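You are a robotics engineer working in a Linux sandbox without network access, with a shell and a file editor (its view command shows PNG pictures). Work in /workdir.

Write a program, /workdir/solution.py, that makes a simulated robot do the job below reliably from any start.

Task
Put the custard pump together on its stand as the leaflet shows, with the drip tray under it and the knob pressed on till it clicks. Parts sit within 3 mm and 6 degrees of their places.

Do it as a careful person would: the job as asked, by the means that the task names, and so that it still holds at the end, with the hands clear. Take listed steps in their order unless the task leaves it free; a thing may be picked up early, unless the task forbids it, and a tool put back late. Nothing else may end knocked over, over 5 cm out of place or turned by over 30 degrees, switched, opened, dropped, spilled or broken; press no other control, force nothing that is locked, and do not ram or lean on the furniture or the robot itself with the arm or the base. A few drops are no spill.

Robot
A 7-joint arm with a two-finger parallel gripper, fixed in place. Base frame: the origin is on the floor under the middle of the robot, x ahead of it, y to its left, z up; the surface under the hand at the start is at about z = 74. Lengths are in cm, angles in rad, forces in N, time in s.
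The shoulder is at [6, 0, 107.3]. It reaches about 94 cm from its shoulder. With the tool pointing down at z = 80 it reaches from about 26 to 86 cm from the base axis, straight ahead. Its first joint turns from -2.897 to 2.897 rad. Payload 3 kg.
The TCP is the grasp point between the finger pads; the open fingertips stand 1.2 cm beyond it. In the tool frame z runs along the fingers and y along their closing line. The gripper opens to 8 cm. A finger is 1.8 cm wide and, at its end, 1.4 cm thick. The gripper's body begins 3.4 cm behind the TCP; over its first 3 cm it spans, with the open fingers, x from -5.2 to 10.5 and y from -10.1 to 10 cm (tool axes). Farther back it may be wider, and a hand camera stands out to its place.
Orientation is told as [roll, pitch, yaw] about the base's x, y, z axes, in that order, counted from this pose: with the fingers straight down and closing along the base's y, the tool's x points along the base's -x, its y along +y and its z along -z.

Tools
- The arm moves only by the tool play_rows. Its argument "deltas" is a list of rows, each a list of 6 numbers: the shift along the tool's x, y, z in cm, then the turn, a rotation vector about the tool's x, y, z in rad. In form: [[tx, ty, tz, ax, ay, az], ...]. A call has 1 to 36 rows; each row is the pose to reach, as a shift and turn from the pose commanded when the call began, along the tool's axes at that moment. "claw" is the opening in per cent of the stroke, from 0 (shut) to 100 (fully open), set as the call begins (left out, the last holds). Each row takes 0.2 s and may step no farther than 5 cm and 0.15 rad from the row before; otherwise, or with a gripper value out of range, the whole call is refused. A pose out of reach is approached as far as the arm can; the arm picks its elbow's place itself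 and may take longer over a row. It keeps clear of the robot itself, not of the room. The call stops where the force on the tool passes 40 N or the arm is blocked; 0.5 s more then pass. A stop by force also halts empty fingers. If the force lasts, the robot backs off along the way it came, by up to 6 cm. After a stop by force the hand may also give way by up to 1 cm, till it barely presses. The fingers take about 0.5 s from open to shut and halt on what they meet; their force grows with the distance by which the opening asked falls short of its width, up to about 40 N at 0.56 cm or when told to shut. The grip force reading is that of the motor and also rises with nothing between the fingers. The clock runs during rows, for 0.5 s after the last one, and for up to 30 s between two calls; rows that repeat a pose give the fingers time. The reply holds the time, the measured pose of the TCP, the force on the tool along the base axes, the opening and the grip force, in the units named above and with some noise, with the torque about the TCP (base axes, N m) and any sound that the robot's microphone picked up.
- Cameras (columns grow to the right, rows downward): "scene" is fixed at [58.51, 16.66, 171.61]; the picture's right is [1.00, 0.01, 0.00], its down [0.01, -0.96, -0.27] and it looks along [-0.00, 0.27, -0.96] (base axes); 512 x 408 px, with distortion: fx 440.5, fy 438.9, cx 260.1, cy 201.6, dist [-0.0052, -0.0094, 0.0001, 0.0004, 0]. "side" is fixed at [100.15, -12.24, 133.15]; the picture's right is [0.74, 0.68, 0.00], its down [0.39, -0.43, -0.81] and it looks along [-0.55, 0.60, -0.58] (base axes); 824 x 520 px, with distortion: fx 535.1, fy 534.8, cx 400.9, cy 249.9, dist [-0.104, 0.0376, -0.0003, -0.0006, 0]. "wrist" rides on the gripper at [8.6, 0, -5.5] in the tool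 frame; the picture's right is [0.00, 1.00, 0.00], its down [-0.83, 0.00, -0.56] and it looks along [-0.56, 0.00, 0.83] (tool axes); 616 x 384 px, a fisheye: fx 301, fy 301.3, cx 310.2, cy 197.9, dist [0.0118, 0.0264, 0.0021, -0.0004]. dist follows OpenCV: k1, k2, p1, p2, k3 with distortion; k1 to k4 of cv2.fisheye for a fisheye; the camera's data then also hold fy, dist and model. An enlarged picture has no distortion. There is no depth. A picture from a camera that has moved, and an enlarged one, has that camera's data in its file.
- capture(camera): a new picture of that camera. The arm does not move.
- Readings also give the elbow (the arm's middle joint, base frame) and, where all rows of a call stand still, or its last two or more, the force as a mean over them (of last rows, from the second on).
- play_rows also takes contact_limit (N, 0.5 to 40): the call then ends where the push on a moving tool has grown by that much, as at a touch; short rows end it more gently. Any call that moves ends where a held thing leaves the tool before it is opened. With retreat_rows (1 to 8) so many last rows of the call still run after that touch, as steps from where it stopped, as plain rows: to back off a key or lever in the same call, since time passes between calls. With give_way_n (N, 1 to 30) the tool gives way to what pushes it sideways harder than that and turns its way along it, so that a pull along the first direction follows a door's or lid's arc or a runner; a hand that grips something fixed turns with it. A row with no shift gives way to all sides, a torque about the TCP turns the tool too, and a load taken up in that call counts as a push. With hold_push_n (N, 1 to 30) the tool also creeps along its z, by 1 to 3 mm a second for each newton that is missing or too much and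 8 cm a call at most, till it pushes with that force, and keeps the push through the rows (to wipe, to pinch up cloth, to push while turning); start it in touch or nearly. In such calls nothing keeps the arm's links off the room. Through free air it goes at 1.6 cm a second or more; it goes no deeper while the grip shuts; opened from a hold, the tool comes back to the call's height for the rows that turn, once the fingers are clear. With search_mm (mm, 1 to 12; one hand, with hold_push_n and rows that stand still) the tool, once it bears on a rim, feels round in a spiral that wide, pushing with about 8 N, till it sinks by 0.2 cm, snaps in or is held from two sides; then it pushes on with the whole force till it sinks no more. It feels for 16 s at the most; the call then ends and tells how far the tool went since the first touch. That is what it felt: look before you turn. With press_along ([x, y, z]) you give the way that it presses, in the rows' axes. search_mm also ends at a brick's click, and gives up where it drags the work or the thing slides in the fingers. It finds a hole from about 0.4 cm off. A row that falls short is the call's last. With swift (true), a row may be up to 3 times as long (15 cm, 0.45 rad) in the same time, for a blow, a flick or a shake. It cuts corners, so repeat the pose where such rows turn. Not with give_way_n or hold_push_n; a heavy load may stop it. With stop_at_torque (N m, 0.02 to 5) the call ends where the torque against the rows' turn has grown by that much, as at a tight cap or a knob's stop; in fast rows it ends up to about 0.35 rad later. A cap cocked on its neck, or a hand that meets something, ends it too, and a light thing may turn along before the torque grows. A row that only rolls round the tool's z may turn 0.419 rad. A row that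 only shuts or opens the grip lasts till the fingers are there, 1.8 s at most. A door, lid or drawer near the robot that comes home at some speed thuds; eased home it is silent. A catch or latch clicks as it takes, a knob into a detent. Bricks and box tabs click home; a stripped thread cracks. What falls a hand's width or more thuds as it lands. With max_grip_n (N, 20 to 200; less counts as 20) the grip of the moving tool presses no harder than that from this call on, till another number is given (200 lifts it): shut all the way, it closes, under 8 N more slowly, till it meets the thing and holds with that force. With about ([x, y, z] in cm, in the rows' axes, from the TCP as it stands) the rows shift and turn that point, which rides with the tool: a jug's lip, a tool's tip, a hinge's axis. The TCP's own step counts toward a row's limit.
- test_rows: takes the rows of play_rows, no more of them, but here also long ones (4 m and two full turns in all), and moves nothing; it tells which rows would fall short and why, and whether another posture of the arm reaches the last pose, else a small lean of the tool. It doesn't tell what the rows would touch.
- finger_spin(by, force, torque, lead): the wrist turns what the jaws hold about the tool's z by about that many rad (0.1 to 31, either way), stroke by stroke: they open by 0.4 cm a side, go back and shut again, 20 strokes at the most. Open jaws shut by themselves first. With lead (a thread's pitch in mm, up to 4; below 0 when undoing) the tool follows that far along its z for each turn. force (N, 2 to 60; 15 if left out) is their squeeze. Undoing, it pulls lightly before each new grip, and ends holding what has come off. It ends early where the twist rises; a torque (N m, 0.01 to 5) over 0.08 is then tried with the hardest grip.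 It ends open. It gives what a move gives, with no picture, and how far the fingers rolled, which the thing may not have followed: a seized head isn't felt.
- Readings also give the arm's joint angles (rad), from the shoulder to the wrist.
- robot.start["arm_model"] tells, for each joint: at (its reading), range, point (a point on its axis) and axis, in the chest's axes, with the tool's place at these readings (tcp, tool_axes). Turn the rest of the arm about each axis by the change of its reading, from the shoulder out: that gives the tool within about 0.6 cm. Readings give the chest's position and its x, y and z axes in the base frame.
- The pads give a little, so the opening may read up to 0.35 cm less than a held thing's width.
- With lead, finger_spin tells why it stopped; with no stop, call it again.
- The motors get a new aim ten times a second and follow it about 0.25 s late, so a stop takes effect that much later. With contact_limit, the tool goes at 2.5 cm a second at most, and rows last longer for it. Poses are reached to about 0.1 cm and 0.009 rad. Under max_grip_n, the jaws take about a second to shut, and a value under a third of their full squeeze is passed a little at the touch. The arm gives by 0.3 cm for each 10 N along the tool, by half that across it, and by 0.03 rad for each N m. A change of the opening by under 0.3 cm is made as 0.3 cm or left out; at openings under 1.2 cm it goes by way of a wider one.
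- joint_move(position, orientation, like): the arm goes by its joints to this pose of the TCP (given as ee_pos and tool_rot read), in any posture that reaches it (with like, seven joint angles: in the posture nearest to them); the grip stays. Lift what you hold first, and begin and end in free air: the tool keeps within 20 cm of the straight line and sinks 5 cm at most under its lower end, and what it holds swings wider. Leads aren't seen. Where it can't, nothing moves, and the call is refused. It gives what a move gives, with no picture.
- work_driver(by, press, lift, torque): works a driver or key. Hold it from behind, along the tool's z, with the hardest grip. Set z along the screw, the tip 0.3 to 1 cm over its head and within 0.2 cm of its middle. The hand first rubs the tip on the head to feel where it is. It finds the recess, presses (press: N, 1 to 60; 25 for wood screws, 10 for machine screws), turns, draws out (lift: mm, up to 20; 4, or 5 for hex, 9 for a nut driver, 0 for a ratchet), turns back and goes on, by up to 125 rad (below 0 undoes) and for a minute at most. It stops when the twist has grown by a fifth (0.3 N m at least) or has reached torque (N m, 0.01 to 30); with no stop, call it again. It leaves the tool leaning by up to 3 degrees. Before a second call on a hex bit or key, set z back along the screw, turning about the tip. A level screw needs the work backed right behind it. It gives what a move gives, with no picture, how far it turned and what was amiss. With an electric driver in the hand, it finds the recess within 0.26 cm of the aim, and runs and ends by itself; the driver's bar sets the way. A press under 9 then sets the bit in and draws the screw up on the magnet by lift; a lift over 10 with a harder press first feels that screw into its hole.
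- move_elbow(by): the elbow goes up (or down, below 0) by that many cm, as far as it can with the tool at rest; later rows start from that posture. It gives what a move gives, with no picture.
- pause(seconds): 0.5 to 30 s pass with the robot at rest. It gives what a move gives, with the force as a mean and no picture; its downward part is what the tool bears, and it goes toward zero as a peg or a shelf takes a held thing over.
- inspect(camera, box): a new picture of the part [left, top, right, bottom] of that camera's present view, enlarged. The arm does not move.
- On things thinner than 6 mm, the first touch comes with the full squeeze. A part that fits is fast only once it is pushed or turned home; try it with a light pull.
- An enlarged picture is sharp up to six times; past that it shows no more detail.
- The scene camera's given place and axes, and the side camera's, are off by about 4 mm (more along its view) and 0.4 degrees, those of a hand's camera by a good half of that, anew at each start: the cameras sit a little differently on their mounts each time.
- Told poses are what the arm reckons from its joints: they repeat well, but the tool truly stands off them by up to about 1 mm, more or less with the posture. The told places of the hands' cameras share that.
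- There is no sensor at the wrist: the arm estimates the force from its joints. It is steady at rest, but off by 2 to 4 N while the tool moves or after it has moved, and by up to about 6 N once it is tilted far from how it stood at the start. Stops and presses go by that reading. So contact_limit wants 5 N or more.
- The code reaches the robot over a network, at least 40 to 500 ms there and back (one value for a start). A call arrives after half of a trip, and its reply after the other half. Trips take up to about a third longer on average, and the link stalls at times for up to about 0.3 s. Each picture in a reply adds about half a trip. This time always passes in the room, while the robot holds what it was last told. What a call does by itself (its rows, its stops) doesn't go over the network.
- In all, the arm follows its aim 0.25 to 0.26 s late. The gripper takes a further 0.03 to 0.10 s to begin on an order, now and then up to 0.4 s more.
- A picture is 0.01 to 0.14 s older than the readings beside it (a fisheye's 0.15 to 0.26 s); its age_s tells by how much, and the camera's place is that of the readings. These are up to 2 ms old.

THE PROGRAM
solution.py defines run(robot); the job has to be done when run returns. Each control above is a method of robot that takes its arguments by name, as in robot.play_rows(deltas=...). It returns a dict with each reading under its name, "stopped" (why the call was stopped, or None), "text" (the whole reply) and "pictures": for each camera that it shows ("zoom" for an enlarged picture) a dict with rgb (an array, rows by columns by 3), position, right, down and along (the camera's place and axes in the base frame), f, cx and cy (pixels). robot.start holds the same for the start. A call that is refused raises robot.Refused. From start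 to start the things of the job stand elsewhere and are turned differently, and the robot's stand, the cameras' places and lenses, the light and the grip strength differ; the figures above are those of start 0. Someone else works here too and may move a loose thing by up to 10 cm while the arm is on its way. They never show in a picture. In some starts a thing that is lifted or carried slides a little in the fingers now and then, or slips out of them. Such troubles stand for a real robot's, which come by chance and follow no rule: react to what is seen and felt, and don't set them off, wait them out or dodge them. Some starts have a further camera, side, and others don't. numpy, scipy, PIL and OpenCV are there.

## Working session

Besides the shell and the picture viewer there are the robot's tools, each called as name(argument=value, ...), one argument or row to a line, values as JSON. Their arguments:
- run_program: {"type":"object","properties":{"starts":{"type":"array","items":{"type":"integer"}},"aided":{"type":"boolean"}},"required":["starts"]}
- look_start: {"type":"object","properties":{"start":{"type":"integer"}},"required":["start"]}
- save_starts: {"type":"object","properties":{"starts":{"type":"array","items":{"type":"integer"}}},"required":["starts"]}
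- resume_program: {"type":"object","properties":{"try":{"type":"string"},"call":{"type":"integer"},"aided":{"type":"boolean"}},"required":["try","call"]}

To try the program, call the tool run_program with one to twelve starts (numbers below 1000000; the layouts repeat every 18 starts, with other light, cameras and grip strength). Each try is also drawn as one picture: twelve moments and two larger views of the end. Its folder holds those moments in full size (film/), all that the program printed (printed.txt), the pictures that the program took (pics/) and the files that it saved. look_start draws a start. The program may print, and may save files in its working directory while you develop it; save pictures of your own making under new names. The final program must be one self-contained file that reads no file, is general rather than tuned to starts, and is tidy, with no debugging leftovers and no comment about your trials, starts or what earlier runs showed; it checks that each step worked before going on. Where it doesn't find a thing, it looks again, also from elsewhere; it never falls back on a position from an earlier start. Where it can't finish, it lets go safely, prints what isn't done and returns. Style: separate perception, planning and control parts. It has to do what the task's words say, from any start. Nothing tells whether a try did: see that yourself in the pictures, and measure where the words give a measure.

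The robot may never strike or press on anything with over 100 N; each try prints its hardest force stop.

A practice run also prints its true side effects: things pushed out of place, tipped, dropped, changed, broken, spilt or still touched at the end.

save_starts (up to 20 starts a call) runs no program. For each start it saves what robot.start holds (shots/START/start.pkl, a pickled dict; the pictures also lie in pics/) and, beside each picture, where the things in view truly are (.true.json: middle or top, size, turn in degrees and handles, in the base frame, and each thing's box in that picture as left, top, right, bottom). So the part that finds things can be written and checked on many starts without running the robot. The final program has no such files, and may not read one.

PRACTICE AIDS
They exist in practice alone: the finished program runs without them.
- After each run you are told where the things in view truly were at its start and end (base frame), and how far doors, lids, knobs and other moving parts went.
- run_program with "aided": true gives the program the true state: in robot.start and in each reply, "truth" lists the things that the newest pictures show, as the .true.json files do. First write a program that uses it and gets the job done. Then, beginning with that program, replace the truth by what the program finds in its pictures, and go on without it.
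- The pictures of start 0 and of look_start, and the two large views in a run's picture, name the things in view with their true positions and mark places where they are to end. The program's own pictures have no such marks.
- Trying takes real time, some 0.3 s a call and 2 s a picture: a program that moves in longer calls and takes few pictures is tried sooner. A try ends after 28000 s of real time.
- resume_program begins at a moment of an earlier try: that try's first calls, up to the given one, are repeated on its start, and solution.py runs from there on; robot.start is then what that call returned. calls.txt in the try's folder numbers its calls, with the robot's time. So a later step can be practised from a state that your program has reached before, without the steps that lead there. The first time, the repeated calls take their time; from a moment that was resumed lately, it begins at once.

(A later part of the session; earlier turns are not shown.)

```bash
cd /workdir && cat src/p_job.py; cat debug_tail.py
```

```text
# ======================================================================================
# Control: the job, step by step
# ======================================================================================

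class Job:
    """Fits one part after another; after any trouble it frees the hand and looks again."""

    PATIENCE = 12
    TAMPING = {RING: 2.7, KNOB: 0.0}
    PROBES = 0.15 * np.array([(0, 0), (1, 0), (-1, 0), (0, 1), (0, -1)])

    def __init__(self, robot):
        self.troubles = (Trouble, robot.Refused)
        self.arm = Arm(robot)
        self.scout = Scout(robot, self.arm)
        self.table = self.scout.table
        self.handled = None
        self.moves, self.setbacks = Counter(), Counter()

    def pick(self, kind, onward):
        """Takes a part in the way that suits what follows."""
        arm, table, self.handled = self.arm, self.table, kind
        choice = grasp(table, kind, onward)
        tools = planned(choice, f"the {kind.name} cannot be reached")
        hold, before = choice.load.hold, table.places[kind]
        arm.set_opening(hold.opening)
        arm.travel(table, tools[0])
        self.scout.look_at(kind)
        self.scout.check_neighbours(kind)
        place, on_pump = table.places[kind], table.on_pump(kind)
        turning = kind is TRAY or not is_upright(place)
        above, grip = (place @ inverse(before) if turning else pose((place - before)[:3, 3])) @ tools[[0, -1]]
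        arm.move([blend(above, grip, 0.36)], 1.5)
        reached = arm.feel(shifted(grip, arm.lag())) < 0.25
        if reached:
            arm.grip(hold.squeeze_to)
        if not reached or abs(arm.width - hold.width) > 0.3:
            if reached:
                arm.set_opening(max(hold.opening, arm.width + 0.4))
            arm.move([above], 1.5)
            raise Trouble(f"the fingers did not {'close on' if reached else 'get down to'} the {kind.name}")
        missed = inverse(arm.tool) @ grip
        missed = pose(missed[:3, 3] * [1, 0, 1], turn(turn_vector(missed) * [0, 1, 0]))
        end = max(ends(kind, table.places.pop(kind)), key=lambda end: end[:, 2] @ (grip @ choice.load.place)[:, 2])
        arm.load = Load(kind, hold, missed @ inverse(grip) @ end, () if on_pump or lean(place) > 0.01 else (place,))
        self.scout.examined.discard(kind)
        self.scout.check_load()
        arm.move(way_out(table, arm.load, arm.aim, on_pump), 0.8)
        self.scout.check_neighbours(kind)

    def let_go(self, place, height):
        """Opens the fingers and rises from a part that should now be at a place."""
        load, self.arm.load = self.arm.load, None
        self.table.places[load.kind] = place
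        self.arm.set_opening(max(load.hold.opening, self.arm.width + 0.4))
        self.arm.rise(height)

    def put_down(self, tools):
        arm = self.arm
        arm.travel(self.table, tools[0])
        arm.feel(shifted(tools[-1], (0.03 - SHORT) * UP), 0.3)
        self.let_go(arm.tool @ arm.load.place, LOOK_HEIGHT)

    def put_aside(self, kind, spot):
        arm, table, message = self.arm, self.table, f"the {kind.name} cannot be put down as it is held"
        self.pick(kind, lambda rest, load: way_down(rest, load, spot))
        arm.travel(table, within_reach([shifted(planned(way_down(table, arm.load, spot), message)[0], HOVER * UP)])[0])
        self.scout.check_load()
        self.scout.check_neighbours(kind)
        self.put_down(planned(way_down(table, arm.load, spot), message))
        if lean(spot) < 0.01:
            table.places[kind] = spot
            self.scout.look_at(kind)
        else:
            self.scout.survey(kind)

    def sight(self, kind):
        """Brings the held part near its seat, measures both and gives the way in."""
        arm, table = self.arm, self.table
        message = f"the {kind.name} cannot be put in as it is held"
        hover = planned(way_in(table, arm.load), message)[0]
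        if kind is TRAY:
            points = carry(table.places[STAND], skeleton(STAND.shape)[::8])
        else:
            points = np.array([carry(place, [2.0, 0, 0]) for place in spun(pose(table.mouth(kind)), 12)])
        arm.travel(table, sighting_pose(table, arm.load, arm.opening, hover, self.scout.eyes.hand_lens, points))
        self.scout.check_load()
        self.scout.measure_base(kind)
        self.scout.check_neighbours(table.base_of(kind))
        return planned(way_in(table, arm.load), message)

    def slide_in(self, way):
        """Slides the tray between the rails; False if it had to be taken back."""
        arm = self.arm
        arm.travel(self.table, way[0])
        arm.move([shifted(way[1], 0.5 * UP)], 1.0)
        trim, across = arm.lag(), self.table.places[STAND][:3, 0]
        for count, (before, tool) in enumerate(zip(way, way[1:]), 1):
            lowering = before[2, 3] > tool[2, 3] + 0.5
            for aside in (0, 0.25, -0.25, 0.5, -0.5) if lowering else (0,):
                if aside:
                    arm.move([shifted(tool, trim + aside * across + UP)], 0.8)
                if arm.feel(shifted(tool, trim + aside * across), 0.35) < (0.2 if lowering else 0.35):
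                    trim = trim + aside * across
                    break
            else:
                arm.move(way[:count][::-1], 1.0)
                return False
        return True

    def lower_in(self, kind, way):
        """Lowers a round part over or into its base; False if it had to be taken back."""
        arm, seat = self.arm, kind.seat
        aside = (self.table.mouth(kind) - self.table.seat(kind)[:3, 3]) * [1, 1, 0]
        over = shifted(way[-1], aside + (seat.travel - seat.drop) * UP)
        arm.travel(self.table, shifted(over, HOVER * UP))
        arm.move([shifted(over, 0.6 * UP)], 1.0)
        trim, depth = arm.lag(), 0.45 if kind is RING else 0.7
        for count, probe in enumerate(self.PROBES @ over[:3, :2].T * [1, 1, 0]):
            if count:
                arm.move([shifted(arm.aim, 0.4 * UP), shifted(over, trim + probe + 0.3 * UP)], 0.4)
            if arm.feel(shifted(over, trim + probe - depth * UP), 0.2) < 0.3:
                if kind is KNOB:
                    arm.press_until_click()
                elif kind is RING:
                    arm.stop_pressing()
                if kind in (RING, KNOB) or arm.feel(shifted(way[-1], trim + probe), 0.3) < 0.3:
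                    return True
                break
        arm.rise(over[2, 3] + HOVER - arm.aim[2, 3], 0.8)
        return False

    def tamp(self, kind):
        """Pushes a part the rest of its way with the fingertips."""
        arm, opening = self.arm, self.TAMPING[kind]
        tools = planned(way_onto(self.table, kind, opening), f"the {kind.name} cannot be pushed home")
        arm.set_opening(opening)
        arm.travel(self.table, tools[0])
        arm.feel(tools[-1], 0.3)
        if kind is KNOB:
            arm.press_until_click()
        arm.move(tools[:1], 1.5)
        arm.set_opening(kind.hold.opening)

    def settle(self, kind):
        """Counts a part as fitted if it is seen to be home, or can be pushed there."""
        home = self.scout.seated(kind)
        if (kind is RING and not home and kind in self.table.places) or (kind is KNOB and home and not self.arm.clicked):
            self.tamp(kind)
            home = self.scout.seated(kind)
        if home and (kind is not KNOB or self.arm.clicked):
            self.table.fitted.append(kind)
            self.arm.clicked = False
        return kind in self.table.fitted

    def fit(self, kind):
        self.pick(kind, way_in)
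        for _ in range(3):
            way = self.sight(kind)
            if self.slide_in(way) if kind is TRAY else self.lower_in(kind, way):
                self.let_go(self.table.seat(kind), LOOK_HEIGHT + kind.seat.travel * (kind.seat.onto == "plunger") / 2)
                if not self.settle(kind):
                    raise Trouble(f"the {kind.name} is not home")
                return
        raise Trouble(f"the {kind.name} met something on its way in")

    def already_home(self, kind):
        """Looks whether a part that is on the pump, or nowhere to be seen, sits in its seat."""
        if kind in self.table.places and not self.table.on_pump(kind):
            return False
        table = self.table.doubting(kind)
        for tool in viewing_poses(table, kind, table.seat(kind)[:3, 3], self.arm.opening, self.scout.eyes.hand_lens):
            self.arm.travel(table, tool)
            if self.settle(kind):
                return True
        return False

    def advance(self):
        """Takes the next step."""
        kind = self.table.next_part()
        if not self.scout.calibrated:
            self.scout.calibrate()
            return
        self.handled = kind
        if self.already_home(kind):
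            return
        if kind not in self.table.places:
            self.scout.survey(kind)
            if kind not in self.table.places:
                raise Impasse(f"the {kind.name} is nowhere to be seen")
        elif self.moves[kind] < self.PATIENCE and (move := preparation(self.table, kind, AWKWARD + 2 * self.moves[kind])):
            self.moves[kind] += 1
            self.put_aside(*move)
        else:
            self.fit(kind)

    def free_hand(self):
        """Puts down what the hand still holds, or notes where it was lost, and rises."""
        arm, table = self.arm, self.table
        if arm.holding():
            self.put_down(planned(way_to_rest(table, arm.load, arm.tool), "there is no room to put a part down"))
        elif arm.load is not None:
            self.let_go(upright(*(arm.tool @ arm.load.place)[:2, 3], table.level), 5)

    def assemble(self):
        self.scout.find_stand()
        unsure = True
        while len(self.table.fitted) < len(STEPS):
            try:
                if unsure:
                    self.free_hand()
                    self.scout.survey(self.handled)
                    unsure = False
                self.advance()
            except self.troubles as trouble:
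                self.setbacks[self.table.next_part()] += getattr(trouble, "weight", 2)
                if self.setbacks[self.table.next_part()] > self.PATIENCE:
                    raise Impasse(trouble) from trouble
                print(f"Looking again: {trouble}.")
                unsure = True

    def withdraw(self):
        """Leaves the hand empty and clear of everything."""
        for _ in range(3):
            try:
                self.free_hand()
                self.arm.rise(6)
                return
            except self.troubles as trouble:
                print(f"While withdrawing: {trouble}.")


def run(robot):
    job = Job(robot)
    try:
        job.assemble()
    except (Impasse, *job.troubles) as reason:
        print(f"Stopping: {reason}.")
    job.withdraw()
    left = [kind.name for kind in STEPS if kind not in job.table.fitted]
    print(f"Not done: fitting the {', '.join(left)}." if left else "The pump is assembled and the knob has clicked.")


# ---------------- development only ----------------
import pickle, time, traceback, sys, os
np.set_printoptions(precision=2, suppress=True, linewidth=200)
_LOG = open('log.txt', 'w'); _print = print
def print(*a, **k):
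    _print(*a, file=_LOG, flush=True)
    if a and isinstance(a[0], str) and a[0].startswith(('Stopping', 'Not done', 'The pump')): _print(*a)
TRUTH = {}
DATA = []
class Spy:
    def __init__(self, robot):
        self._r = robot; self.start = robot.start; self.Refused = robot.Refused; self.n = 0; self._t(robot.start)
    def _t(self, reply):
        for t in reply.get('truth') or []: TRUTH[t['name']] = t
    def __getattr__(self, name):
        def call(**kw):
            try: reply = getattr(self._r, name)(**kw)
            except self.Refused as e:
                print('  REFUSED', name, str(e)[:200]); raise
            self.n += 1; self._t(reply)
            if name in ('capture', 'inspect'):
                print('  #%d %s %s' % (self.n, name, kw['camera']))
            else:
                k = {a: (np.round(b, 2).tolist()) for a, b in kw.items() if a not in ('deltas', 'like', 'orientation', 'position')}
                extra = [l for l in reply['text'].split('\n') if l.split(':')[0] not in ('clock','ee_pos','tool_rot','wrist_force','wrist_torque','gripper_width','grasp_force','joint angles','elbow','chest position','chest axes','mean force','stops so far',"joints allow a turn about the tool's z of")]
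                print('  #%d %s[%d] %s t%.0f %s F%s w%.2f/%.0f q3=%.2f %s' % (self.n, name[:5], len(kw.get('deltas', [])), k or '', reply['clock'], reply['ee_pos'], reply['wrist_force'], reply['gripper_width'], reply['grasp_force'], reply['joint angles'][2], ' | '.join(extra).replace("the force on the tool changed by as much as was asked; the commanded pose now lies on the row's line, as far along as the tool got", 'CONTACT')))
            return reply
        return call
def off(kind, place):
    t = TRUTH.get(NAME.get(kind.name))
    if t is None or place is None: return '' if place is None else 'at %s tilt %.1f' % (place[:3, 3], np.degrees(lean(place)))
    c = carry(place, [0, -1.6 * (kind is TRAY), {TRAY: 0.9, STAND: 3.8, HOLDER: 1.15}.get(kind) or kind.shape.height / 2])
    return 'err %s tilt %.1f/%s' % (c - t['centre'], np.degrees(lean(place)), t['tilt']) + (' yaw %.1f' % np.degrees(wrap(heading(place[:, 0]) - np.radians(t['yaw']))) if kind.look.turns > 8 else '')
def overlay(tag, view, shape, place):
    im = view.rgb[:, :, ::-1].copy()
    for u in Tracing(view, shape, place).pixels(place)[::2]:
        cv2.circle(im, tuple(np.int32(np.round(u * 16))), 14, (255, 0, 255), -1, cv2.LINE_AA, 4)
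    cv2.putText(im, tag, (5, 22), 0, .7, (0, 255, 0), 2); return im
def shot(tag, view, shape, place):
    cv2.imwrite('fit_%s.jpg' % tag.split(' ')[0], overlay(tag, view, shape, place))
def vrec(view):
    names = {x.shape: x.name for x in (STAND, HOLDER, TARTLET) + STEPS}; names[LEAFLET] = 'leaflet'; names[UNDER_TARTLET] = 'under'
    scr = [(names.get(s) or (s.x, s.y, s.z), p) for s, p in view.screens.members] if view.screens else None
    return dict(n=view.n, mount=inverse(view.told) @ view.camera, screens=scr)
def rec(fn, views, kind, **k):
    DATA.append(dict(fn=fn, views=[vrec(v) for v in views], kind=kind.name, truth=TRUTH.get(NAME.get(kind.name)), **k))
    pickle.dump(DATA, open('fits.pkl', 'wb'))
_vinit = View.__init__
def _vinit2(self, *a, **k):
    _vinit(self, *a, **k); self.n = SPY.n
View.__init__ = _vinit2
def wrap_fn(name, after):
    f = globals()[name]
    def g(*a, **k):
        global T0
        T0 = time.process_time(); r = f(*a, **k); after(r, *a, **k); return r
    globals()[name] = g
def wrap_m(cls, name):
    f = getattr(cls, name)
    def g(self, *a, **k):
        print('%s %s' % (name.upper(), ' '.join(x.name for x in a if isinstance(x, Kind))), '(after #%d)' % SPY.n)
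        return f(self, *a, **k)
    setattr(cls, name, g)
NEIGH = [False]
_gone = is_gone
def is_gone(view, kind, place):
    NEIGH[0] = True
    try: return _gone(view, kind, place)
    finally: NEIGH[0] = False
def _ms(m, view, kind, place, span):
    if NEIGH[0]:
        rec('neigh', [view], kind, place=place, span=span, out=m.place, score=m.score)
        print('     neigh #%d %s %.2f share %.2f scale %.0f moved %.2f cpu %.1f' % (SPY.n, kind.name.split()[-1], m.score, Tracing(view, kind.shape, place).share, view.scale(middle_of(kind.shape, place)), gap(m.place, place)[0], time.process_time() - T0))
        if m.score < 0.5 * clear_score(kind): shot('%03d_neigh_%s %.2f' % (SPY.n, kind.name.split()[-1], m.score), view, kind.shape, m.place)
        return
    rec('resting', [view], kind, place=place, span=span, out=m.place, score=m.score)
    print('   resting %s %.2f moved %s %s' % (kind.name, m.score, (m.place - place)[:3, 3], off(kind, m.place)))
    shot('%03d_%s %.2f' % (SPY.n, kind.name.split()[-1], m.score), view, kind.shape, m.place)
def _mf(m, views, kind, point, level):
    dt = time.process_time() - T0
    rec('fallen', views, kind, point=point, level=level, out=m.place, score=m.score)
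    print('   fallen %s %.2f lead %s %s cpu %.0f' % (kind.name, m.score, point.round(1), off(kind, m.place), dt))
    for v in views: shot('%03d_fallen_%s %.2f' % (v.n, kind.name.split()[-1], m.score), v, kind.shape, m.place)
def _mh(m, view, load, tool):
    e = load.seen.score if load.seen else 0; ref = load.seen.place if load.seen else load.place
    rec('held', [view], load.kind, place=load.place, ref=ref, e=e, tool=tool, out=m.place, score=m.score)
    d = inverse(tool) @ m.place
    print('   held %s %.2f/%.2f slid %s turn %s %s' % (load.kind.name, m.score, e, (d - ref)[:3, 3], np.degrees(turn_vector(d @ inverse(ref))), off(load.kind, m.place)), 'nom', off(load.kind, tool @ load.place).split('tilt')[0])
    shot('%03d_held_%s %.2f' % (SPY.n, load.kind.name.split()[-1], m.score), view, load.shape(), m.place)
def _mse(m, view, kind, seat):
    rec('seated', [view], kind, place=seat, out=m.place, score=m.score)
    print('   seated %s %.2f off seat %s %s' % (kind.name, m.score, (inverse(seat) @ m.place)[:3, 3], off(kind, m.place)))
    shot('%03d_seat_%s %.2f' % (SPY.n, kind.name.split()[-1], m.score), view, kind.shape, m.place)
def _mr(m, view, place):
    rec('rod', [view], PLUNGER, place=place, out=m.place, score=m.score)
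    print('   rod %.2f %s' % (m.score, off(PLUNGER, m.place)))
    shot('%03d_rod %.2f' % (SPY.n, m.score), view, PLUNGER.shape, m.place)
wrap_fn('measure_seated', _mse); wrap_fn('measure_resting', _ms); wrap_fn('measure_held', _mh); wrap_fn('measure_fallen', _mf); wrap_fn('measure_rod', _mr)
wrap_fn('colour_shares', lambda r, v, c, *a: print('   shares', c, r))
wrap_fn('calibrate', lambda r, *a: print('   mount', r[0][:3, 3], np.degrees(turn_vector(r[0])), 'place', r[1][:3, 3], 'wobble %.3f' % r[2]))
wrap_fn('preparation', lambda r, *a: print('   preparation', r and (r[0].name, r[1][:3, 3].round(1), round(np.degrees(lean(r[1])))), 'cpu %.1f' % (time.process_time() - T0)))
for _n in ('pick', 'put_aside', 'fit', 'free_hand', 'tamp', 'withdraw'): wrap_m(Job, _n)
wrap_m(Scout, 'calibrate'); wrap_m(Scout, 'examine')
_settle = Job.settle
def _settle2(self, kind):
    r = _settle(self, kind); t = TRUTH.get(NAME[kind.name])
    print('   HOME', r, kind.name, *((t['centre'], t['foot_top_z'], t['tilt']) if t else ()))
    return r
Job.settle = _settle2
_ofind = Overview.find
def _ofind2(self, kind, *a, **k):
    r = _ofind(self, kind, *a, **k)
    t = TRUTH.get(NAME.get(kind.name))
    print('   find', 'zoom' if self.view.lens is None else 'wide', kind.name, ' '.join('%.2f%s' % (m.score, ('@%.1f' % np.linalg.norm(carry(m.place, [0, -1.6 * (kind is TRAY), 0])[:2] - t['centre'][:2]) if t else '@%s' % m.place[:2, 3].round())) for m in r))
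    return r
Overview.find = _ofind2
_strays = Overview.strays
def _strays2(self, kind, *a):
    r = _strays(self, kind, *a); t = TRUTH.get(NAME.get(kind.name))
    print('   strays', kind.name, ' '.join('%.2f@%s' % (l, p[:2].round()) for l, p in r[:3]), 'true', t and (t['centre'], t['tilt']))
    return r
Overview.strays = _strays2
_sv = Scout.survey
def _sv2(self, doubtful=None):
    print('SURVEY %s (after #%d)' % (doubtful and doubtful.name, SPY.n)); _sv(self, doubtful)
    for k in (STAND,) + FINDING_ORDER:
        if k not in self.table.fitted: print('   placed', k.name, (self.table.places[k][:3, 3].round(1), off(k, self.table.places[k])) if k in self.table.places else 'MISSING')
Scout.survey = _sv2
_run = run
def run(robot):
    global SPY
    SPY = Spy(robot); t0 = time.time()
    try: _run(SPY)
    except Exception: print(traceback.format_exc()); _print(traceback.format_exc().strip().split('\n')[-1])
    print('real time %.0f cpu %.0f' % (time.time() - t0, time.process_time()))
```

```bash
cd /workdir && W=170 ./L 036 63 | grep -v "neigh\|strays" | awk '/FIT seal ring/{f=1} f{print} /FIT barrel/{if(f) exit}' | cut -c1-170 | head -130
```

```text
FIT seal ring (after #106)
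PICK seal ring (after #106)
  #107 play_[1] {'claw': 18.12} t188 [58.86, 44.48, 90.37] F[-0.1, 0.5, -0.9] w1.40/0 q3=0.06 
  #109 play_[6]  t193 [64.45, 13.02, 82.64] F[0.1, 0.2, -1.2] w1.40/0 q3=0.01 
   resting seal ring 0.52 moved [-0.09 -0.16  0.  ] at [64.79 11.54 73.99] tilt 0.0
  #112 play_[5]  t195 [64.35, 12.9, 80.09] F[0.7, 0.6, 0.8] w1.40/0 q3=0.01 
  #113 play_[11] {'contact_limit': 7} t198 [64.42, 12.89, 75.66] F[0.1, -0.5, 0.2] w1.40/0 q3=0.01 
  #114 play_[1] {'claw': 0.0} t199 [64.41, 12.89, 75.65] F[0.2, -0.6, 0.2] w0.84/37 q3=0.01 
   held seal ring 0.50/0.00 slid [ 0.08  0.04 -0.05] turn [-0.07  0.17  0.01] at [64.71 11.52 74.04] tilt 0.2 nom at [64.79 11.5  73.99] 
  #116 play_[6]  t201 [64.47, 12.86, 79.16] F[-0.7, 1.0, -1.0] w0.84/37 q3=0.01 
  #118 play_[16]  t205 [58.04, 45.49, 89.54] F[0.4, -0.7, -0.3] w0.84/37 q3=0.20 
   held seal ring 0.42/0.50 slid [-0.    0.02 -0.01] turn [-0.   -0.15 -0.  ] at [58.96 44.46 87.93] tilt 0.5 nom at [59.05 44.48 87.87] 
   resting nozzle 0.50 moved [0.03 0.04 0.04] at [58.9  44.54 78.99] tilt 0.0
  #122 play_[4]  t211 [58.05, 45.47, 89.55] F[0.3, -0.6, -0.3] w0.84/37 q3=0.20 
  #123 play_[5]  t214 [58.06, 45.55, 86.41] F[-0.2, 0.2, 1.3] w0.00/28 q3=0.19 stopped in row 5: the held thing left the tool; the commanded pose is now the measured one
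Looking again: the seal ring has slipped out of the fingers.
FREE_HAND  (after #123)
  #124 play_[1] {'claw': 18.12} t215 [58.05, 45.53, 86.51] F[-0.5, -0.1, 2.6] w1.40/0 q3=0.19 
  #125 play_[7]  t217 [57.98, 45.55, 91.37] F[-0.1, -0.1, -1.1] w1.40/0 q3=0.21 
SURVEY seal ring (after #125)
  #126 play_[8]  t219 [57.97, 45.53, 106.0] F[0.4, -0.2, -0.9] w1.40/0 q3=0.23 
  #131 play_[1] {'claw': 100.0} t226 [30.36, 20.74, 106.01] F[0.6, 1.3, 0.4] w8.01/0 q3=0.01 
   resting plunger 0.42 moved [-0.  0.  0.] at [72.62 33.61 74.49] tilt 0.0
   resting plunger 0.02 moved [-0.02 -0.24  0.  ] at [69.07 37.59 74.49] tilt 0.0
EXAMINE seal ring (after #135)
  #140 play_[7]  t238 [58.9, 44.51, 92.54] F[-0.6, 0.1, -1.2] w8.01/0 q3=-0.00 
   fallen seal ring 0.38 lead [58.9 44.5 81.6] at [59.32 44.77 83.14] tilt 58.2 cpu 16
   seated seal ring 0.09 off seat [0.01 0.01 1.66] at [58.88 44.51 83.21] tilt 0.9
TAMP seal ring (after #145)
  #146 play_[1] {'claw': 33.75} t266 [58.87, 44.49, 92.58] F[-0.8, -0.1, -1.8] w2.69/0 q3=-0.03 
  #148 play_[4]  t270 [58.87, 44.51, 89.75] F[0.4, 0.9, 0.2] w2.69/0 q3=0.03 
  #149 play_[22] {'contact_limit': 7} t274 [58.94, 44.47, 85.91] F[0.7, -0.7, 1.8] w2.69/0 q3=0.03 stopped in row 16: CONTACT
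  #150 play_[9] {'contact_limit': 7} t276 [58.95, 44.45, 85.89] F[-0.2, -0.7, 1.8] w2.69/0 q3=0.03 stopped in row 3: CONTACT
  #151 play_[6]  t277 [58.83, 44.57, 89.73] F[0.7, 0.9, -1.2] w2.69/0 q3=0.03 
  #152 play_[1] {'claw': 18.12} t278 [58.83, 44.58, 89.72] F[0.6, 0.9, -1.2] w1.48/0 q3=0.03 
   seated seal ring 0.14 off seat [ 0.    0.01 -0.5 ] at [58.87 44.51 81.05] tilt 0.4
   HOME False seal ring
  #154 play_[4]  t280 [58.85, 44.54, 92.49] F[0.2, -0.4, 0.3] w1.48/0 q3=0.04 
   seated seal ring 0.08 off seat [-0.01  0.    1.54] at [58.87 44.51 83.09] tilt 0.5
TAMP seal ring (after #156)
  #157 play_[1] {'claw': 33.75} t284 [58.91, 44.49, 92.6] F[0.1, -0.1, -0.7] w2.69/0 q3=0.04 
  #159 play_[4]  t288 [58.84, 44.47, 89.8] F[-0.2, -0.1, 1.1] w2.69/0 q3=0.00 
  #160 play_[22] {'contact_limit': 7} t292 [58.94, 44.46, 85.88] F[-0.4, -0.8, 2.6] w2.69/0 q3=0.01 stopped in row 16: CONTACT
  #161 play_[9] {'contact_limit': 7} t293 [58.88, 44.44, 85.79] F[0.0, -1.3, 1.8] w2.69/0 q3=0.01 stopped in row 3: CONTACT
  #162 play_[6]  t295 [58.84, 44.6, 89.8] F[-0.3, -1.7, -1.0] w2.69/0 q3=0.01 
  #163 play_[1] {'claw': 18.12} t296 [58.86, 44.55, 89.8] F[-0.4, -0.3, 0.0] w1.48/0 q3=0.01 
   seated seal ring 0.10 off seat [-0.03 -0.    1.57] at [58.85 44.51 83.12] tilt 0.8
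   HOME False seal ring
   preparation ('seal ring', array([60. , 25.3, 74. ]), 0) cpu 2.4
PUT_ASIDE seal ring (after #164)
PICK seal ring (after #164)
  #165 play_[1] {'claw': 65.0} t301 [58.86, 44.55, 89.79] F[-0.5, -0.4, 0.0] w5.18/0 q3=0.01 
   resting seal ring 0.48 moved [-0.03 -0.04 -0.  ] at [59.29 44.73 83.14] tilt 58.2
  #170 play_[5]  t312 [61.37, 45.75, 88.65] F[0.7, -0.3, 1.1] w5.18/0 q3=0.04 
  #171 play_[11] {'contact_limit': 7} t315 [60.31, 45.22, 84.34] F[0.0, 0.1, 1.1] w5.18/0 q3=0.04 
  #172 play_[6] {'claw': 34.38} t317 [60.31, 45.21, 84.34] F[-0.1, 0.1, 1.1] w3.67/32 q3=0.04 
  #173 play_[1] {'claw': 65.0} t318 [60.31, 45.21, 84.35] F[-0.1, 0.0, 1.2] w5.18/0 q3=0.04 
  #174 play_[8]  t320 [61.97, 46.1, 91.09] F[0.5, -0.8, -0.6] w5.18/0 q3=0.06 
Looking again: the fingers did not close on the seal ring.
FREE_HAND  (after #174)
SURVEY seal ring (after #174)
  #175 play_[8]  t322 [60.64, 45.02, 105.94] F[-0.6, 0.5, 1.5] w5.18/0 q3=0.09 
  #181 play_[1] {'claw': 100.0} t331 [30.35, 20.74, 106.0] F[0.5, 0.0, -0.2] w7.98/0 q3=0.01 
   resting plunger 0.41 moved [-0.  0.  0.] at [72.62 33.61 74.49] tilt 0.0
   resting plunger 0.02 moved [-0.   -0.22  0.  ] at [69.09 37.6  74.49] tilt 0.0
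EXAMINE seal ring (after #185)
  #190 play_[7]  t344 [59.66, 44.93, 92.51] F[1.2, 0.0, 0.4] w7.98/0 q3=0.02 
   fallen seal ring 0.35 lead [59.6 44.9 81.6] at [59.25 44.74 83.18] tilt 56.6 cpu 18
   seated seal ring 0.12 off seat [0.05 0.   1.19] at [58.92 44.51 82.74] tilt 1.2
TAMP seal ring (after #195)
  #196 play_[1] {'claw': 33.75} t376 [58.88, 44.51, 92.57] F[0.7, 0.1, 0.1] w2.69/0 q3=-0.02 
  #198 play_[4]  t380 [58.85, 44.5, 89.79] F[0.3, -0.2, 0.2] w2.69/0 q3=0.04 
  #199 play_[22] {'contact_limit': 7} t383 [58.96, 44.5, 85.79] F[0.5, -1.5, 2.5] w2.72/0 q3=0.04 stopped in row 17: CONTACT
  #200 play_[9] {'contact_limit': 7} t385 [58.96, 44.47, 85.75] F[0.0, -0.5, 2.2] w2.72/1 q3=0.04 stopped in row 4: CONTACT
  #201 play_[6]  t386 [58.83, 44.59, 89.77] F[-1.0, 1.1, -0.7] w2.69/0 q3=0.04 
  #202 play_[1] {'claw': 18.12} t388 [58.84, 44.59, 89.77] F[-1.1, 1.0, -0.7] w1.51/0 q3=0.04 
   seated seal ring 0.09 off seat [-0.01 -0.01  1.52] at [58.86 44.5  83.07] tilt 0.4
   HOME False seal ring
  #204 play_[4]  t390 [58.84, 44.58, 92.49] F[-0.6, -0.1, -0.8] w1.51/0 q3=0.05 
   seated seal ring 0.12 off seat [ 0.02 -0.    0.32] at [58.89 44.5  81.87] tilt 1.0
TAMP seal ring (after #206)
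  #207 play_[1] {'claw': 33.75} t395 [58.93, 44.53, 92.54] F[0.3, 0.0, 0.4] w2.69/0 q3=0.00 
  #209 play_[4]  t399 [58.82, 44.53, 89.75] F[-0.2, -0.6, 0.2] w2.69/0 q3=0.02 
  #210 play_[22] {'contact_limit': 7} t404 [58.89, 44.41, 85.74] F[0.9, -0.1, 2.3] w2.72/0 q3=0.02 stopped in row 17: CONTACT
  #211 play_[9] {'contact_limit': 7} t405 [58.91, 44.45, 85.74] F[1.4, -0.2, 3.5] w2.72/0 q3=0.02 stopped in row 3: CONTACT
  #212 play_[6]  t407 [58.76, 44.6, 89.73] F[0.7, 0.9, -0.7] w2.69/0 q3=0.02 
  #213 play_[1] {'claw': 18.12} t408 [58.76, 44.6, 89.72] F[0.5, 1.0, -0.6] w1.51/0 q3=0.02 
   seated seal ring 0.14 off seat [ 0.02  0.01 -0.58] at [58.89 44.51 80.97] tilt 1.2
   HOME False seal ring
   preparation ('seal ring', array([60. , 25.3, 74. ]), 0) cpu 2.5
PUT_ASIDE seal ring (after #214)
PICK seal ring (after #214)
  #215 play_[1] {'claw': 65.0} t413 [58.76, 44.6, 89.72] F[0.6, 1.0, -0.7] w5.21/0 q3=0.02 
   resting seal ring 0.48 moved [ 0.09 -0.13 -0.02] at [59.35 44.62 83.16] tilt 56.6
  #220 play_[5]  t422 [61.46, 45.45, 88.78] F[0.7, 0.1, 1.3] w5.21/0 q3=0.04 
  #221 play_[11] {'contact_limit': 7} t425 [60.36, 45.02, 84.43] F[1.2, -0.5, 1.7] w5.21/0 q3=0.05 
  #222 play_[6] {'claw': 34.38} t427 [60.36, 45.01, 84.44] F[1.3, -0.7, 1.8] w3.67/32 q3=0.05 
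  #223 play_[1] {'claw': 65.0} t428 [60.36, 45.01, 84.44] F[1.3, -0.4, 1.7] w5.18/0 q3=0.05 
  #224 play_[8]  t430 [61.97, 45.7, 91.25] F[0.5, -0.5, -0.2] w5.18/0 q3=0.06 
Looking again: the fingers did not close on the seal ring.
FREE_HAND  (after #224)
SURVEY seal ring (after #224)
  #225 play_[8]  t433 [61.34, 45.14, 106.03] F[0.6, -0.9, 0.1] w5.18/0 q3=0.09 
  #231 play_[1] {'claw': 100.0} t442 [30.32, 20.76, 106.01] F[0.5, 0.3, -1.0] w7.98/0 q3=0.01 
   resting plunger 0.42 moved [ 0. -0.  0.] at [72.62 33.61 74.49] tilt 0.0
   resting plunger 0.02 moved [-0.01 -0.23 -0.  ] at [69.08 37.6  74.49] tilt 0.0
EXAMINE seal ring (after #235)
  #240 play_[7]  t454 [59.66, 44.71, 92.59] F[1.5, 1.5, 0.3] w7.98/0 q3=0.02 
   fallen seal ring 0.36 lead [59.7 44.7 81.6] at [59.35 44.67 83.22] tilt 58.0 cpu 16
   seated seal ring 0.10 off seat [0.   0.02 1.65] at [58.88 44.52 83.2 ] tilt 1.1
TAMP seal ring (after #245)
  #246 play_[1] {'claw': 33.75} t484 [58.88, 44.49, 92.59] F[0.1, 0.0, -0.7] w2.72/0 q3=-0.00 
  #248 play_[4]  t488 [58.86, 44.51, 89.81] F[-0.6, -1.2, -0.7] w2.72/0 q3=0.03 
  #249 play_[22] {'contact_limit': 7} t492 [58.9, 44.5, 85.8] F[0.3, -0.2, 0.1] w2.72/0 q3=0.03 stopped in row 16: CONTACT
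  #250 play_[9] {'contact_limit': 7} t493 [58.95, 44.46, 85.62] F[0.3, -1.8, 1.7] w2.80/1 q3=0.03 stopped in row 4: CONTACT
  #251 play_[8] {'contact_limit': 7} t494 [58.88, 44.4, 85.54] F[0.8, 0.1, -0.2] w2.55/0 q3=0.03 stopped in row 3: CONTACT
  #252 play_[6]  t496 [58.83, 44.61, 89.85] F[0.2, -1.3, -0.3] w2.55/0 q3=0.04 
  #253 play_[1] {'claw': 18.12} t497 [58.83, 44.61, 89.83] F[0.2, -1.3, -0.4] w1.46/0 q3=0.04 
   seated seal ring 0.08 off seat [-0.03 -0.02  1.38] at [58.84 44.49 82.93] tilt 0.4
   HOME False seal ring
  #255 play_[4]  t499 [58.81, 44.56, 92.6] F[-0.1, -0.4, -0.3] w1.46/0 q3=0.04 
   seated seal ring 0.16 off seat [ 0.01 -0.03 -0.49] at [58.88 44.48 81.06] tilt 2.1
TAMP seal ring (after #257)
  #258 play_[1] {'claw': 33.75} t504 [58.89, 44.53, 92.59] F[0.9, -0.2, 0.4] w2.66/0 q3=-0.01 
  #260 play_[4]  t509 [58.83, 44.53, 89.81] F[0.1, -0.3, 0.3] w2.66/0 q3=-0.01 
  #261 play_[22] {'contact_limit': 7} t514 [58.87, 44.54, 83.96] F[-0.1, -0.6, 1.6] w2.66/0 q3=0.00 stopped in row 22: CONTACT
  #262 play_[3] {'contact_limit': 7} t515 [58.88, 44.53, 83.97] F[-0.7, -1.2, 1.8] w2.66/0 q3=-0.00 stopped in row 3: CONTACT
  #263 play_[7]  t517 [58.91, 44.5, 89.74] F[0.6, -0.2, -0.6] w2.66/0 q3=0.01 
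  #264 play_[1] {'claw': 18.12} t518 [58.91, 44.5, 89.73] F[0.6, -0.3, -0.5] w1.46/0 q3=0.01 
   seated seal ring 0.08 off seat [-0.   -0.03  1.41] at [58.87 44.48 82.96] tilt 1.4
```

```bash
cd /workdir && awk 'length > 120 {print FILENAME": "FNR": "length}' src/*.py | wc -l; awk 'length > 120 {print FILENAME": "FNR": "length}' src/*.py | tr '\n' ' '; python3 -m pyflakes --version; python3 -m pycodestyle --version; python3 --version
```

```text
27
src/b_shapes.py: 84: 123 src/c_robot.py: 55: 125 src/d_view.py: 101: 123 src/f_find.py: 20: 126 src/g_table.py: 118: 124 src/h_eyes.py: 72: 122 src/h_eyes.py: 123: 131 src/h_eyes.py: 155: 128 src/h_eyes.py: 185: 126 src/i_scout.py: 120: 123 src/i_scout.py: 134: 125 src/i_scout.py: 188: 125 src/i_scout.py: 255: 127 src/k_plan.py: 16: 123 src/k_plan.py: 114: 121 src/k_plan.py: 139: 127 src/k_plan.py: 218: 133 src/k_plan.py: 281: 122 src/k_plan.py: 286: 126 src/k_plan.py: 291: 125 src/k_plan.py: 340: 124 src/k_plan.py: 383: 121 src/k_plan.py: 413: 121 src/k_plan.py: 421: 123 src/k_plan.py: 432: 127 src/p_job.py: 150: 121 src/p_job.py: 193: 122 Python 3.13.15
python3.13: No module named pyflakes
python3.13: No module named pycodestyle
```

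```bash
cd /workdir && W=170 ./L 036 63 | grep -v "neigh\|strays" | awk '/#264 /{f=1} f{print} /FIT barrel/{if(f) exit}' | cut -c1-150 | head -50; ls runs/036_start63 | grep ring | tr '\n' ' '
```

```text
  #264 play_[1] {'claw': 18.12} t518 [58.91, 44.5, 89.73] F[0.6, -0.3, -0.5] w1.46/0 q3=0.01 
   seated seal ring 0.08 off seat [-0.   -0.03  1.41] at [58.87 44.48 82.96] tilt 1.4
   HOME False seal ring
   preparation ('seal ring', array([60. , 25.3, 74. ]), 0) cpu 2.3
PUT_ASIDE seal ring (after #265)
PICK seal ring (after #265)
  #266 play_[1] {'claw': 65.0} t523 [58.9, 44.5, 89.73] F[0.6, -0.2, -0.5] w5.15/0 q3=0.01 
   resting seal ring 0.16 moved [-0.28 -0.83  0.01] at [59.07 43.84 83.23] tilt 58.0
  #271 play_[5]  t532 [61.34, 44.46, 88.75] F[-0.6, -0.9, 1.5] w5.15/0 q3=0.06 
  #272 play_[11] {'contact_limit': 7} t535 [60.2, 44.21, 84.44] F[-0.9, 1.2, 1.9] w5.15/0 q3=0.07 
  #273 play_[6] {'claw': 34.38} t537 [60.1, 44.39, 84.48] F[-2.8, 3.9, 0.9] w2.80/1 q3=0.07 
   shares red [0.32 0.39 0.33]
   held seal ring 0.02/0.00 slid [ 0.01 -0.    0.05] turn [ 0.02 -0.03 -0.  ] at [58.99 44.06 83.19] tilt 58.1 nom at [58.99 44.06 83.24] 
Looking again: the seal ring is not in the fingers as it should be.
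FREE_HAND  (after #274)
  #275 play_[24]  t545 [60.04, 34.03, 94.44] F[-1.6, -0.1, 1.7] w2.77/0 q3=-0.23 
  #276 play_[24]  t550 [58.42, 25.29, 79.51] F[-1.1, 1.6, 3.6] w2.77/0 q3=-0.48 
  #277 play_[15] {'contact_limit': 7} t554 [58.49, 25.29, 75.57] F[-0.6, -1.0, 4.2] w2.77/0 q3=-0.45 
  #278 play_[1] {'claw': 65.0} t555 [58.5, 25.3, 75.58] F[-0.6, -1.0, 4.1] w5.15/0 q3=-0.45 
  #279 play_[8]  t557 [58.47, 25.29, 82.58] F[-1.5, -0.4, 2.2] w5.15/0 q3=-0.47 
SURVEY seal ring (after #279)
  #280 play_[10]  t560 [58.46, 25.15, 105.9] F[-1.8, 0.3, 2.6] w5.15/0 q3=-0.54 
  #286 play_[1] {'claw': 100.0} t568 [30.31, 20.79, 105.98] F[0.6, -0.4, 0.9] w7.95/0 q3=0.01 
   resting plunger 0.42 moved [-0. -0.  0.] at [72.62 33.61 74.5 ] tilt 0.0
   resting plunger 0.02 moved [-0.07 -0.26  0.  ] at [69.02 37.57 74.49] tilt 0.0
EXAMINE seal ring (after #292)
  #296 play_[9]  t580 [62.81, 37.21, 85.0] F[0.3, 0.6, 0.2] w7.95/0 q3=0.02 
  #298 play_[5]  t582 [62.82, 37.17, 90.0] F[0.2, -0.3, -1.1] w7.95/0 q3=0.03 
  #300 play_[5]  t589 [62.83, 37.02, 84.93] F[-1.2, 1.1, 0.7] w7.95/0 q3=-0.02 
   fallen seal ring 0.51 lead [62.8 37.1 74. ] at [62.27 37.24 75.04] tilt 34.8 cpu 16
   preparation ('seal ring', array([62. , 25.3, 74. ]), 0) cpu 2.5
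PUT_ASIDE seal ring (after #301)
PICK seal ring (after #301)
  #302 play_[1] {'claw': 65.0} t610 [62.82, 37.02, 84.94] F[-1.2, 1.0, 0.4] w5.15/0 q3=-0.02 
   resting seal ring 0.54 moved [-0.03 -0.02 -0.  ] at [62.23 37.22 75.04] tilt 34.8
  #306 play_[6]  t616 [63.02, 35.92, 80.85] F[-1.2, -1.2, 1.6] w5.15/0 q3=0.01 
  #307 play_[11] {'contact_limit': 7} t619 [62.71, 36.7, 76.5] F[-1.2, 0.0, 0.8] w5.15/0 q3=0.02 
  #308 play_[6] {'claw': 34.38} t621 [62.74, 36.74, 76.53] F[-1.2, -1.1, 1.4] w2.86/5 q3=0.02 
   shares red [1. 1. 1.]
   held seal ring 0.36/0.00 slid [ 0.08 -0.01 -0.11] turn [-0.25 -0.04  0.01] at [62.15 37.21 75.15] tilt 34.8 nom at [62.23 37.21 75.04] 
  #310 play_[6]  t623 [62.7, 36.71, 80.02] F[-2.0, 0.5, 0.8] w2.86/3 q3=0.01 
  #312 play_[15]  t630 [61.67, 25.13, 83.6] F[-0.2, 0.4, -1.8] w2.86/4 q3=0.12 
   shares red [1.   1.   0.91]
   held seal ring 0.29/0.36 slid [ 0.04 -0.   -0.14] turn [-0.    0.09  0.  ] at [61.74 25.16 82.15] tilt 0.2 nom at [61.92 25.27 81.98] 
  #315 play_[5]  t635 [61.75, 25.14, 79.66] F[-0.2, -0.7, -0.6] w2.86/4 q3=0.10 
  #316 play_[15] {'contact_limit': 7} t638 [61.73, 25.11, 75.65] F[0.8, 0.0, -0.7] w2.86/3 q3=0.10 
  #317 play_[1] {'claw': 65.0} t640 [61.73, 25.11, 75.65] F[0.7, 0.0, -0.6] w5.15/0 q3=0.10 
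  #318 play_[8]  t642 [61.72, 25.15, 82.65] F[0.3, 1.0, -1.3] w5.15/0 q3=0.11 
   resting seal ring 0.49 moved [ 0.07 -0.13  0.  ] at [62.09 25.13 73.99] tilt 0.0
   preparation None cpu 0.8
fit_110_ring.jpg fit_115_held_ring.jpg fit_119_held_ring.jpg fit_141_fallen_ring.jpg fit_143_fallen_ring.jpg fit_145_seat_ring.jpg fit_153_seat_ring.jpg fit_156_seat_ring.jpg fit_164_seat_ring.jpg fit_168_ring.jpg fit_191_fallen_ring.jpg fit_193_fallen_ring.jpg fit_195_seat_ring.jpg fit_203_seat_ring.jpg fit_206_seat_ring.jpg fit_214_seat_ring.jpg fit_218_ring.jpg fit_241_fallen_ring.jpg fit_243_fallen_ring.jpg fit_245_seat_ring.jpg fit_254_seat_ring.jpg fit_257_seat_ring.jpg fit_265_seat_ring.jpg fit_269_ring.jpg fit_274_held_ring.jpg fit_297_fallen_ring.jpg fit_301_fallen_ring.jpg fit_304_ring.jpg fit_309_held_ring.jpg fit_313_held_ring.jpg fit_319_ring.jpg fit_322_ring.jpg fit_327_held_ring.jpg fit_331_held_ring.jpg fit_340_seat_ring.jpg fit_386_spring.jpg fit_391_held_spring.jpg fit_395_held_spring.jpg 
```

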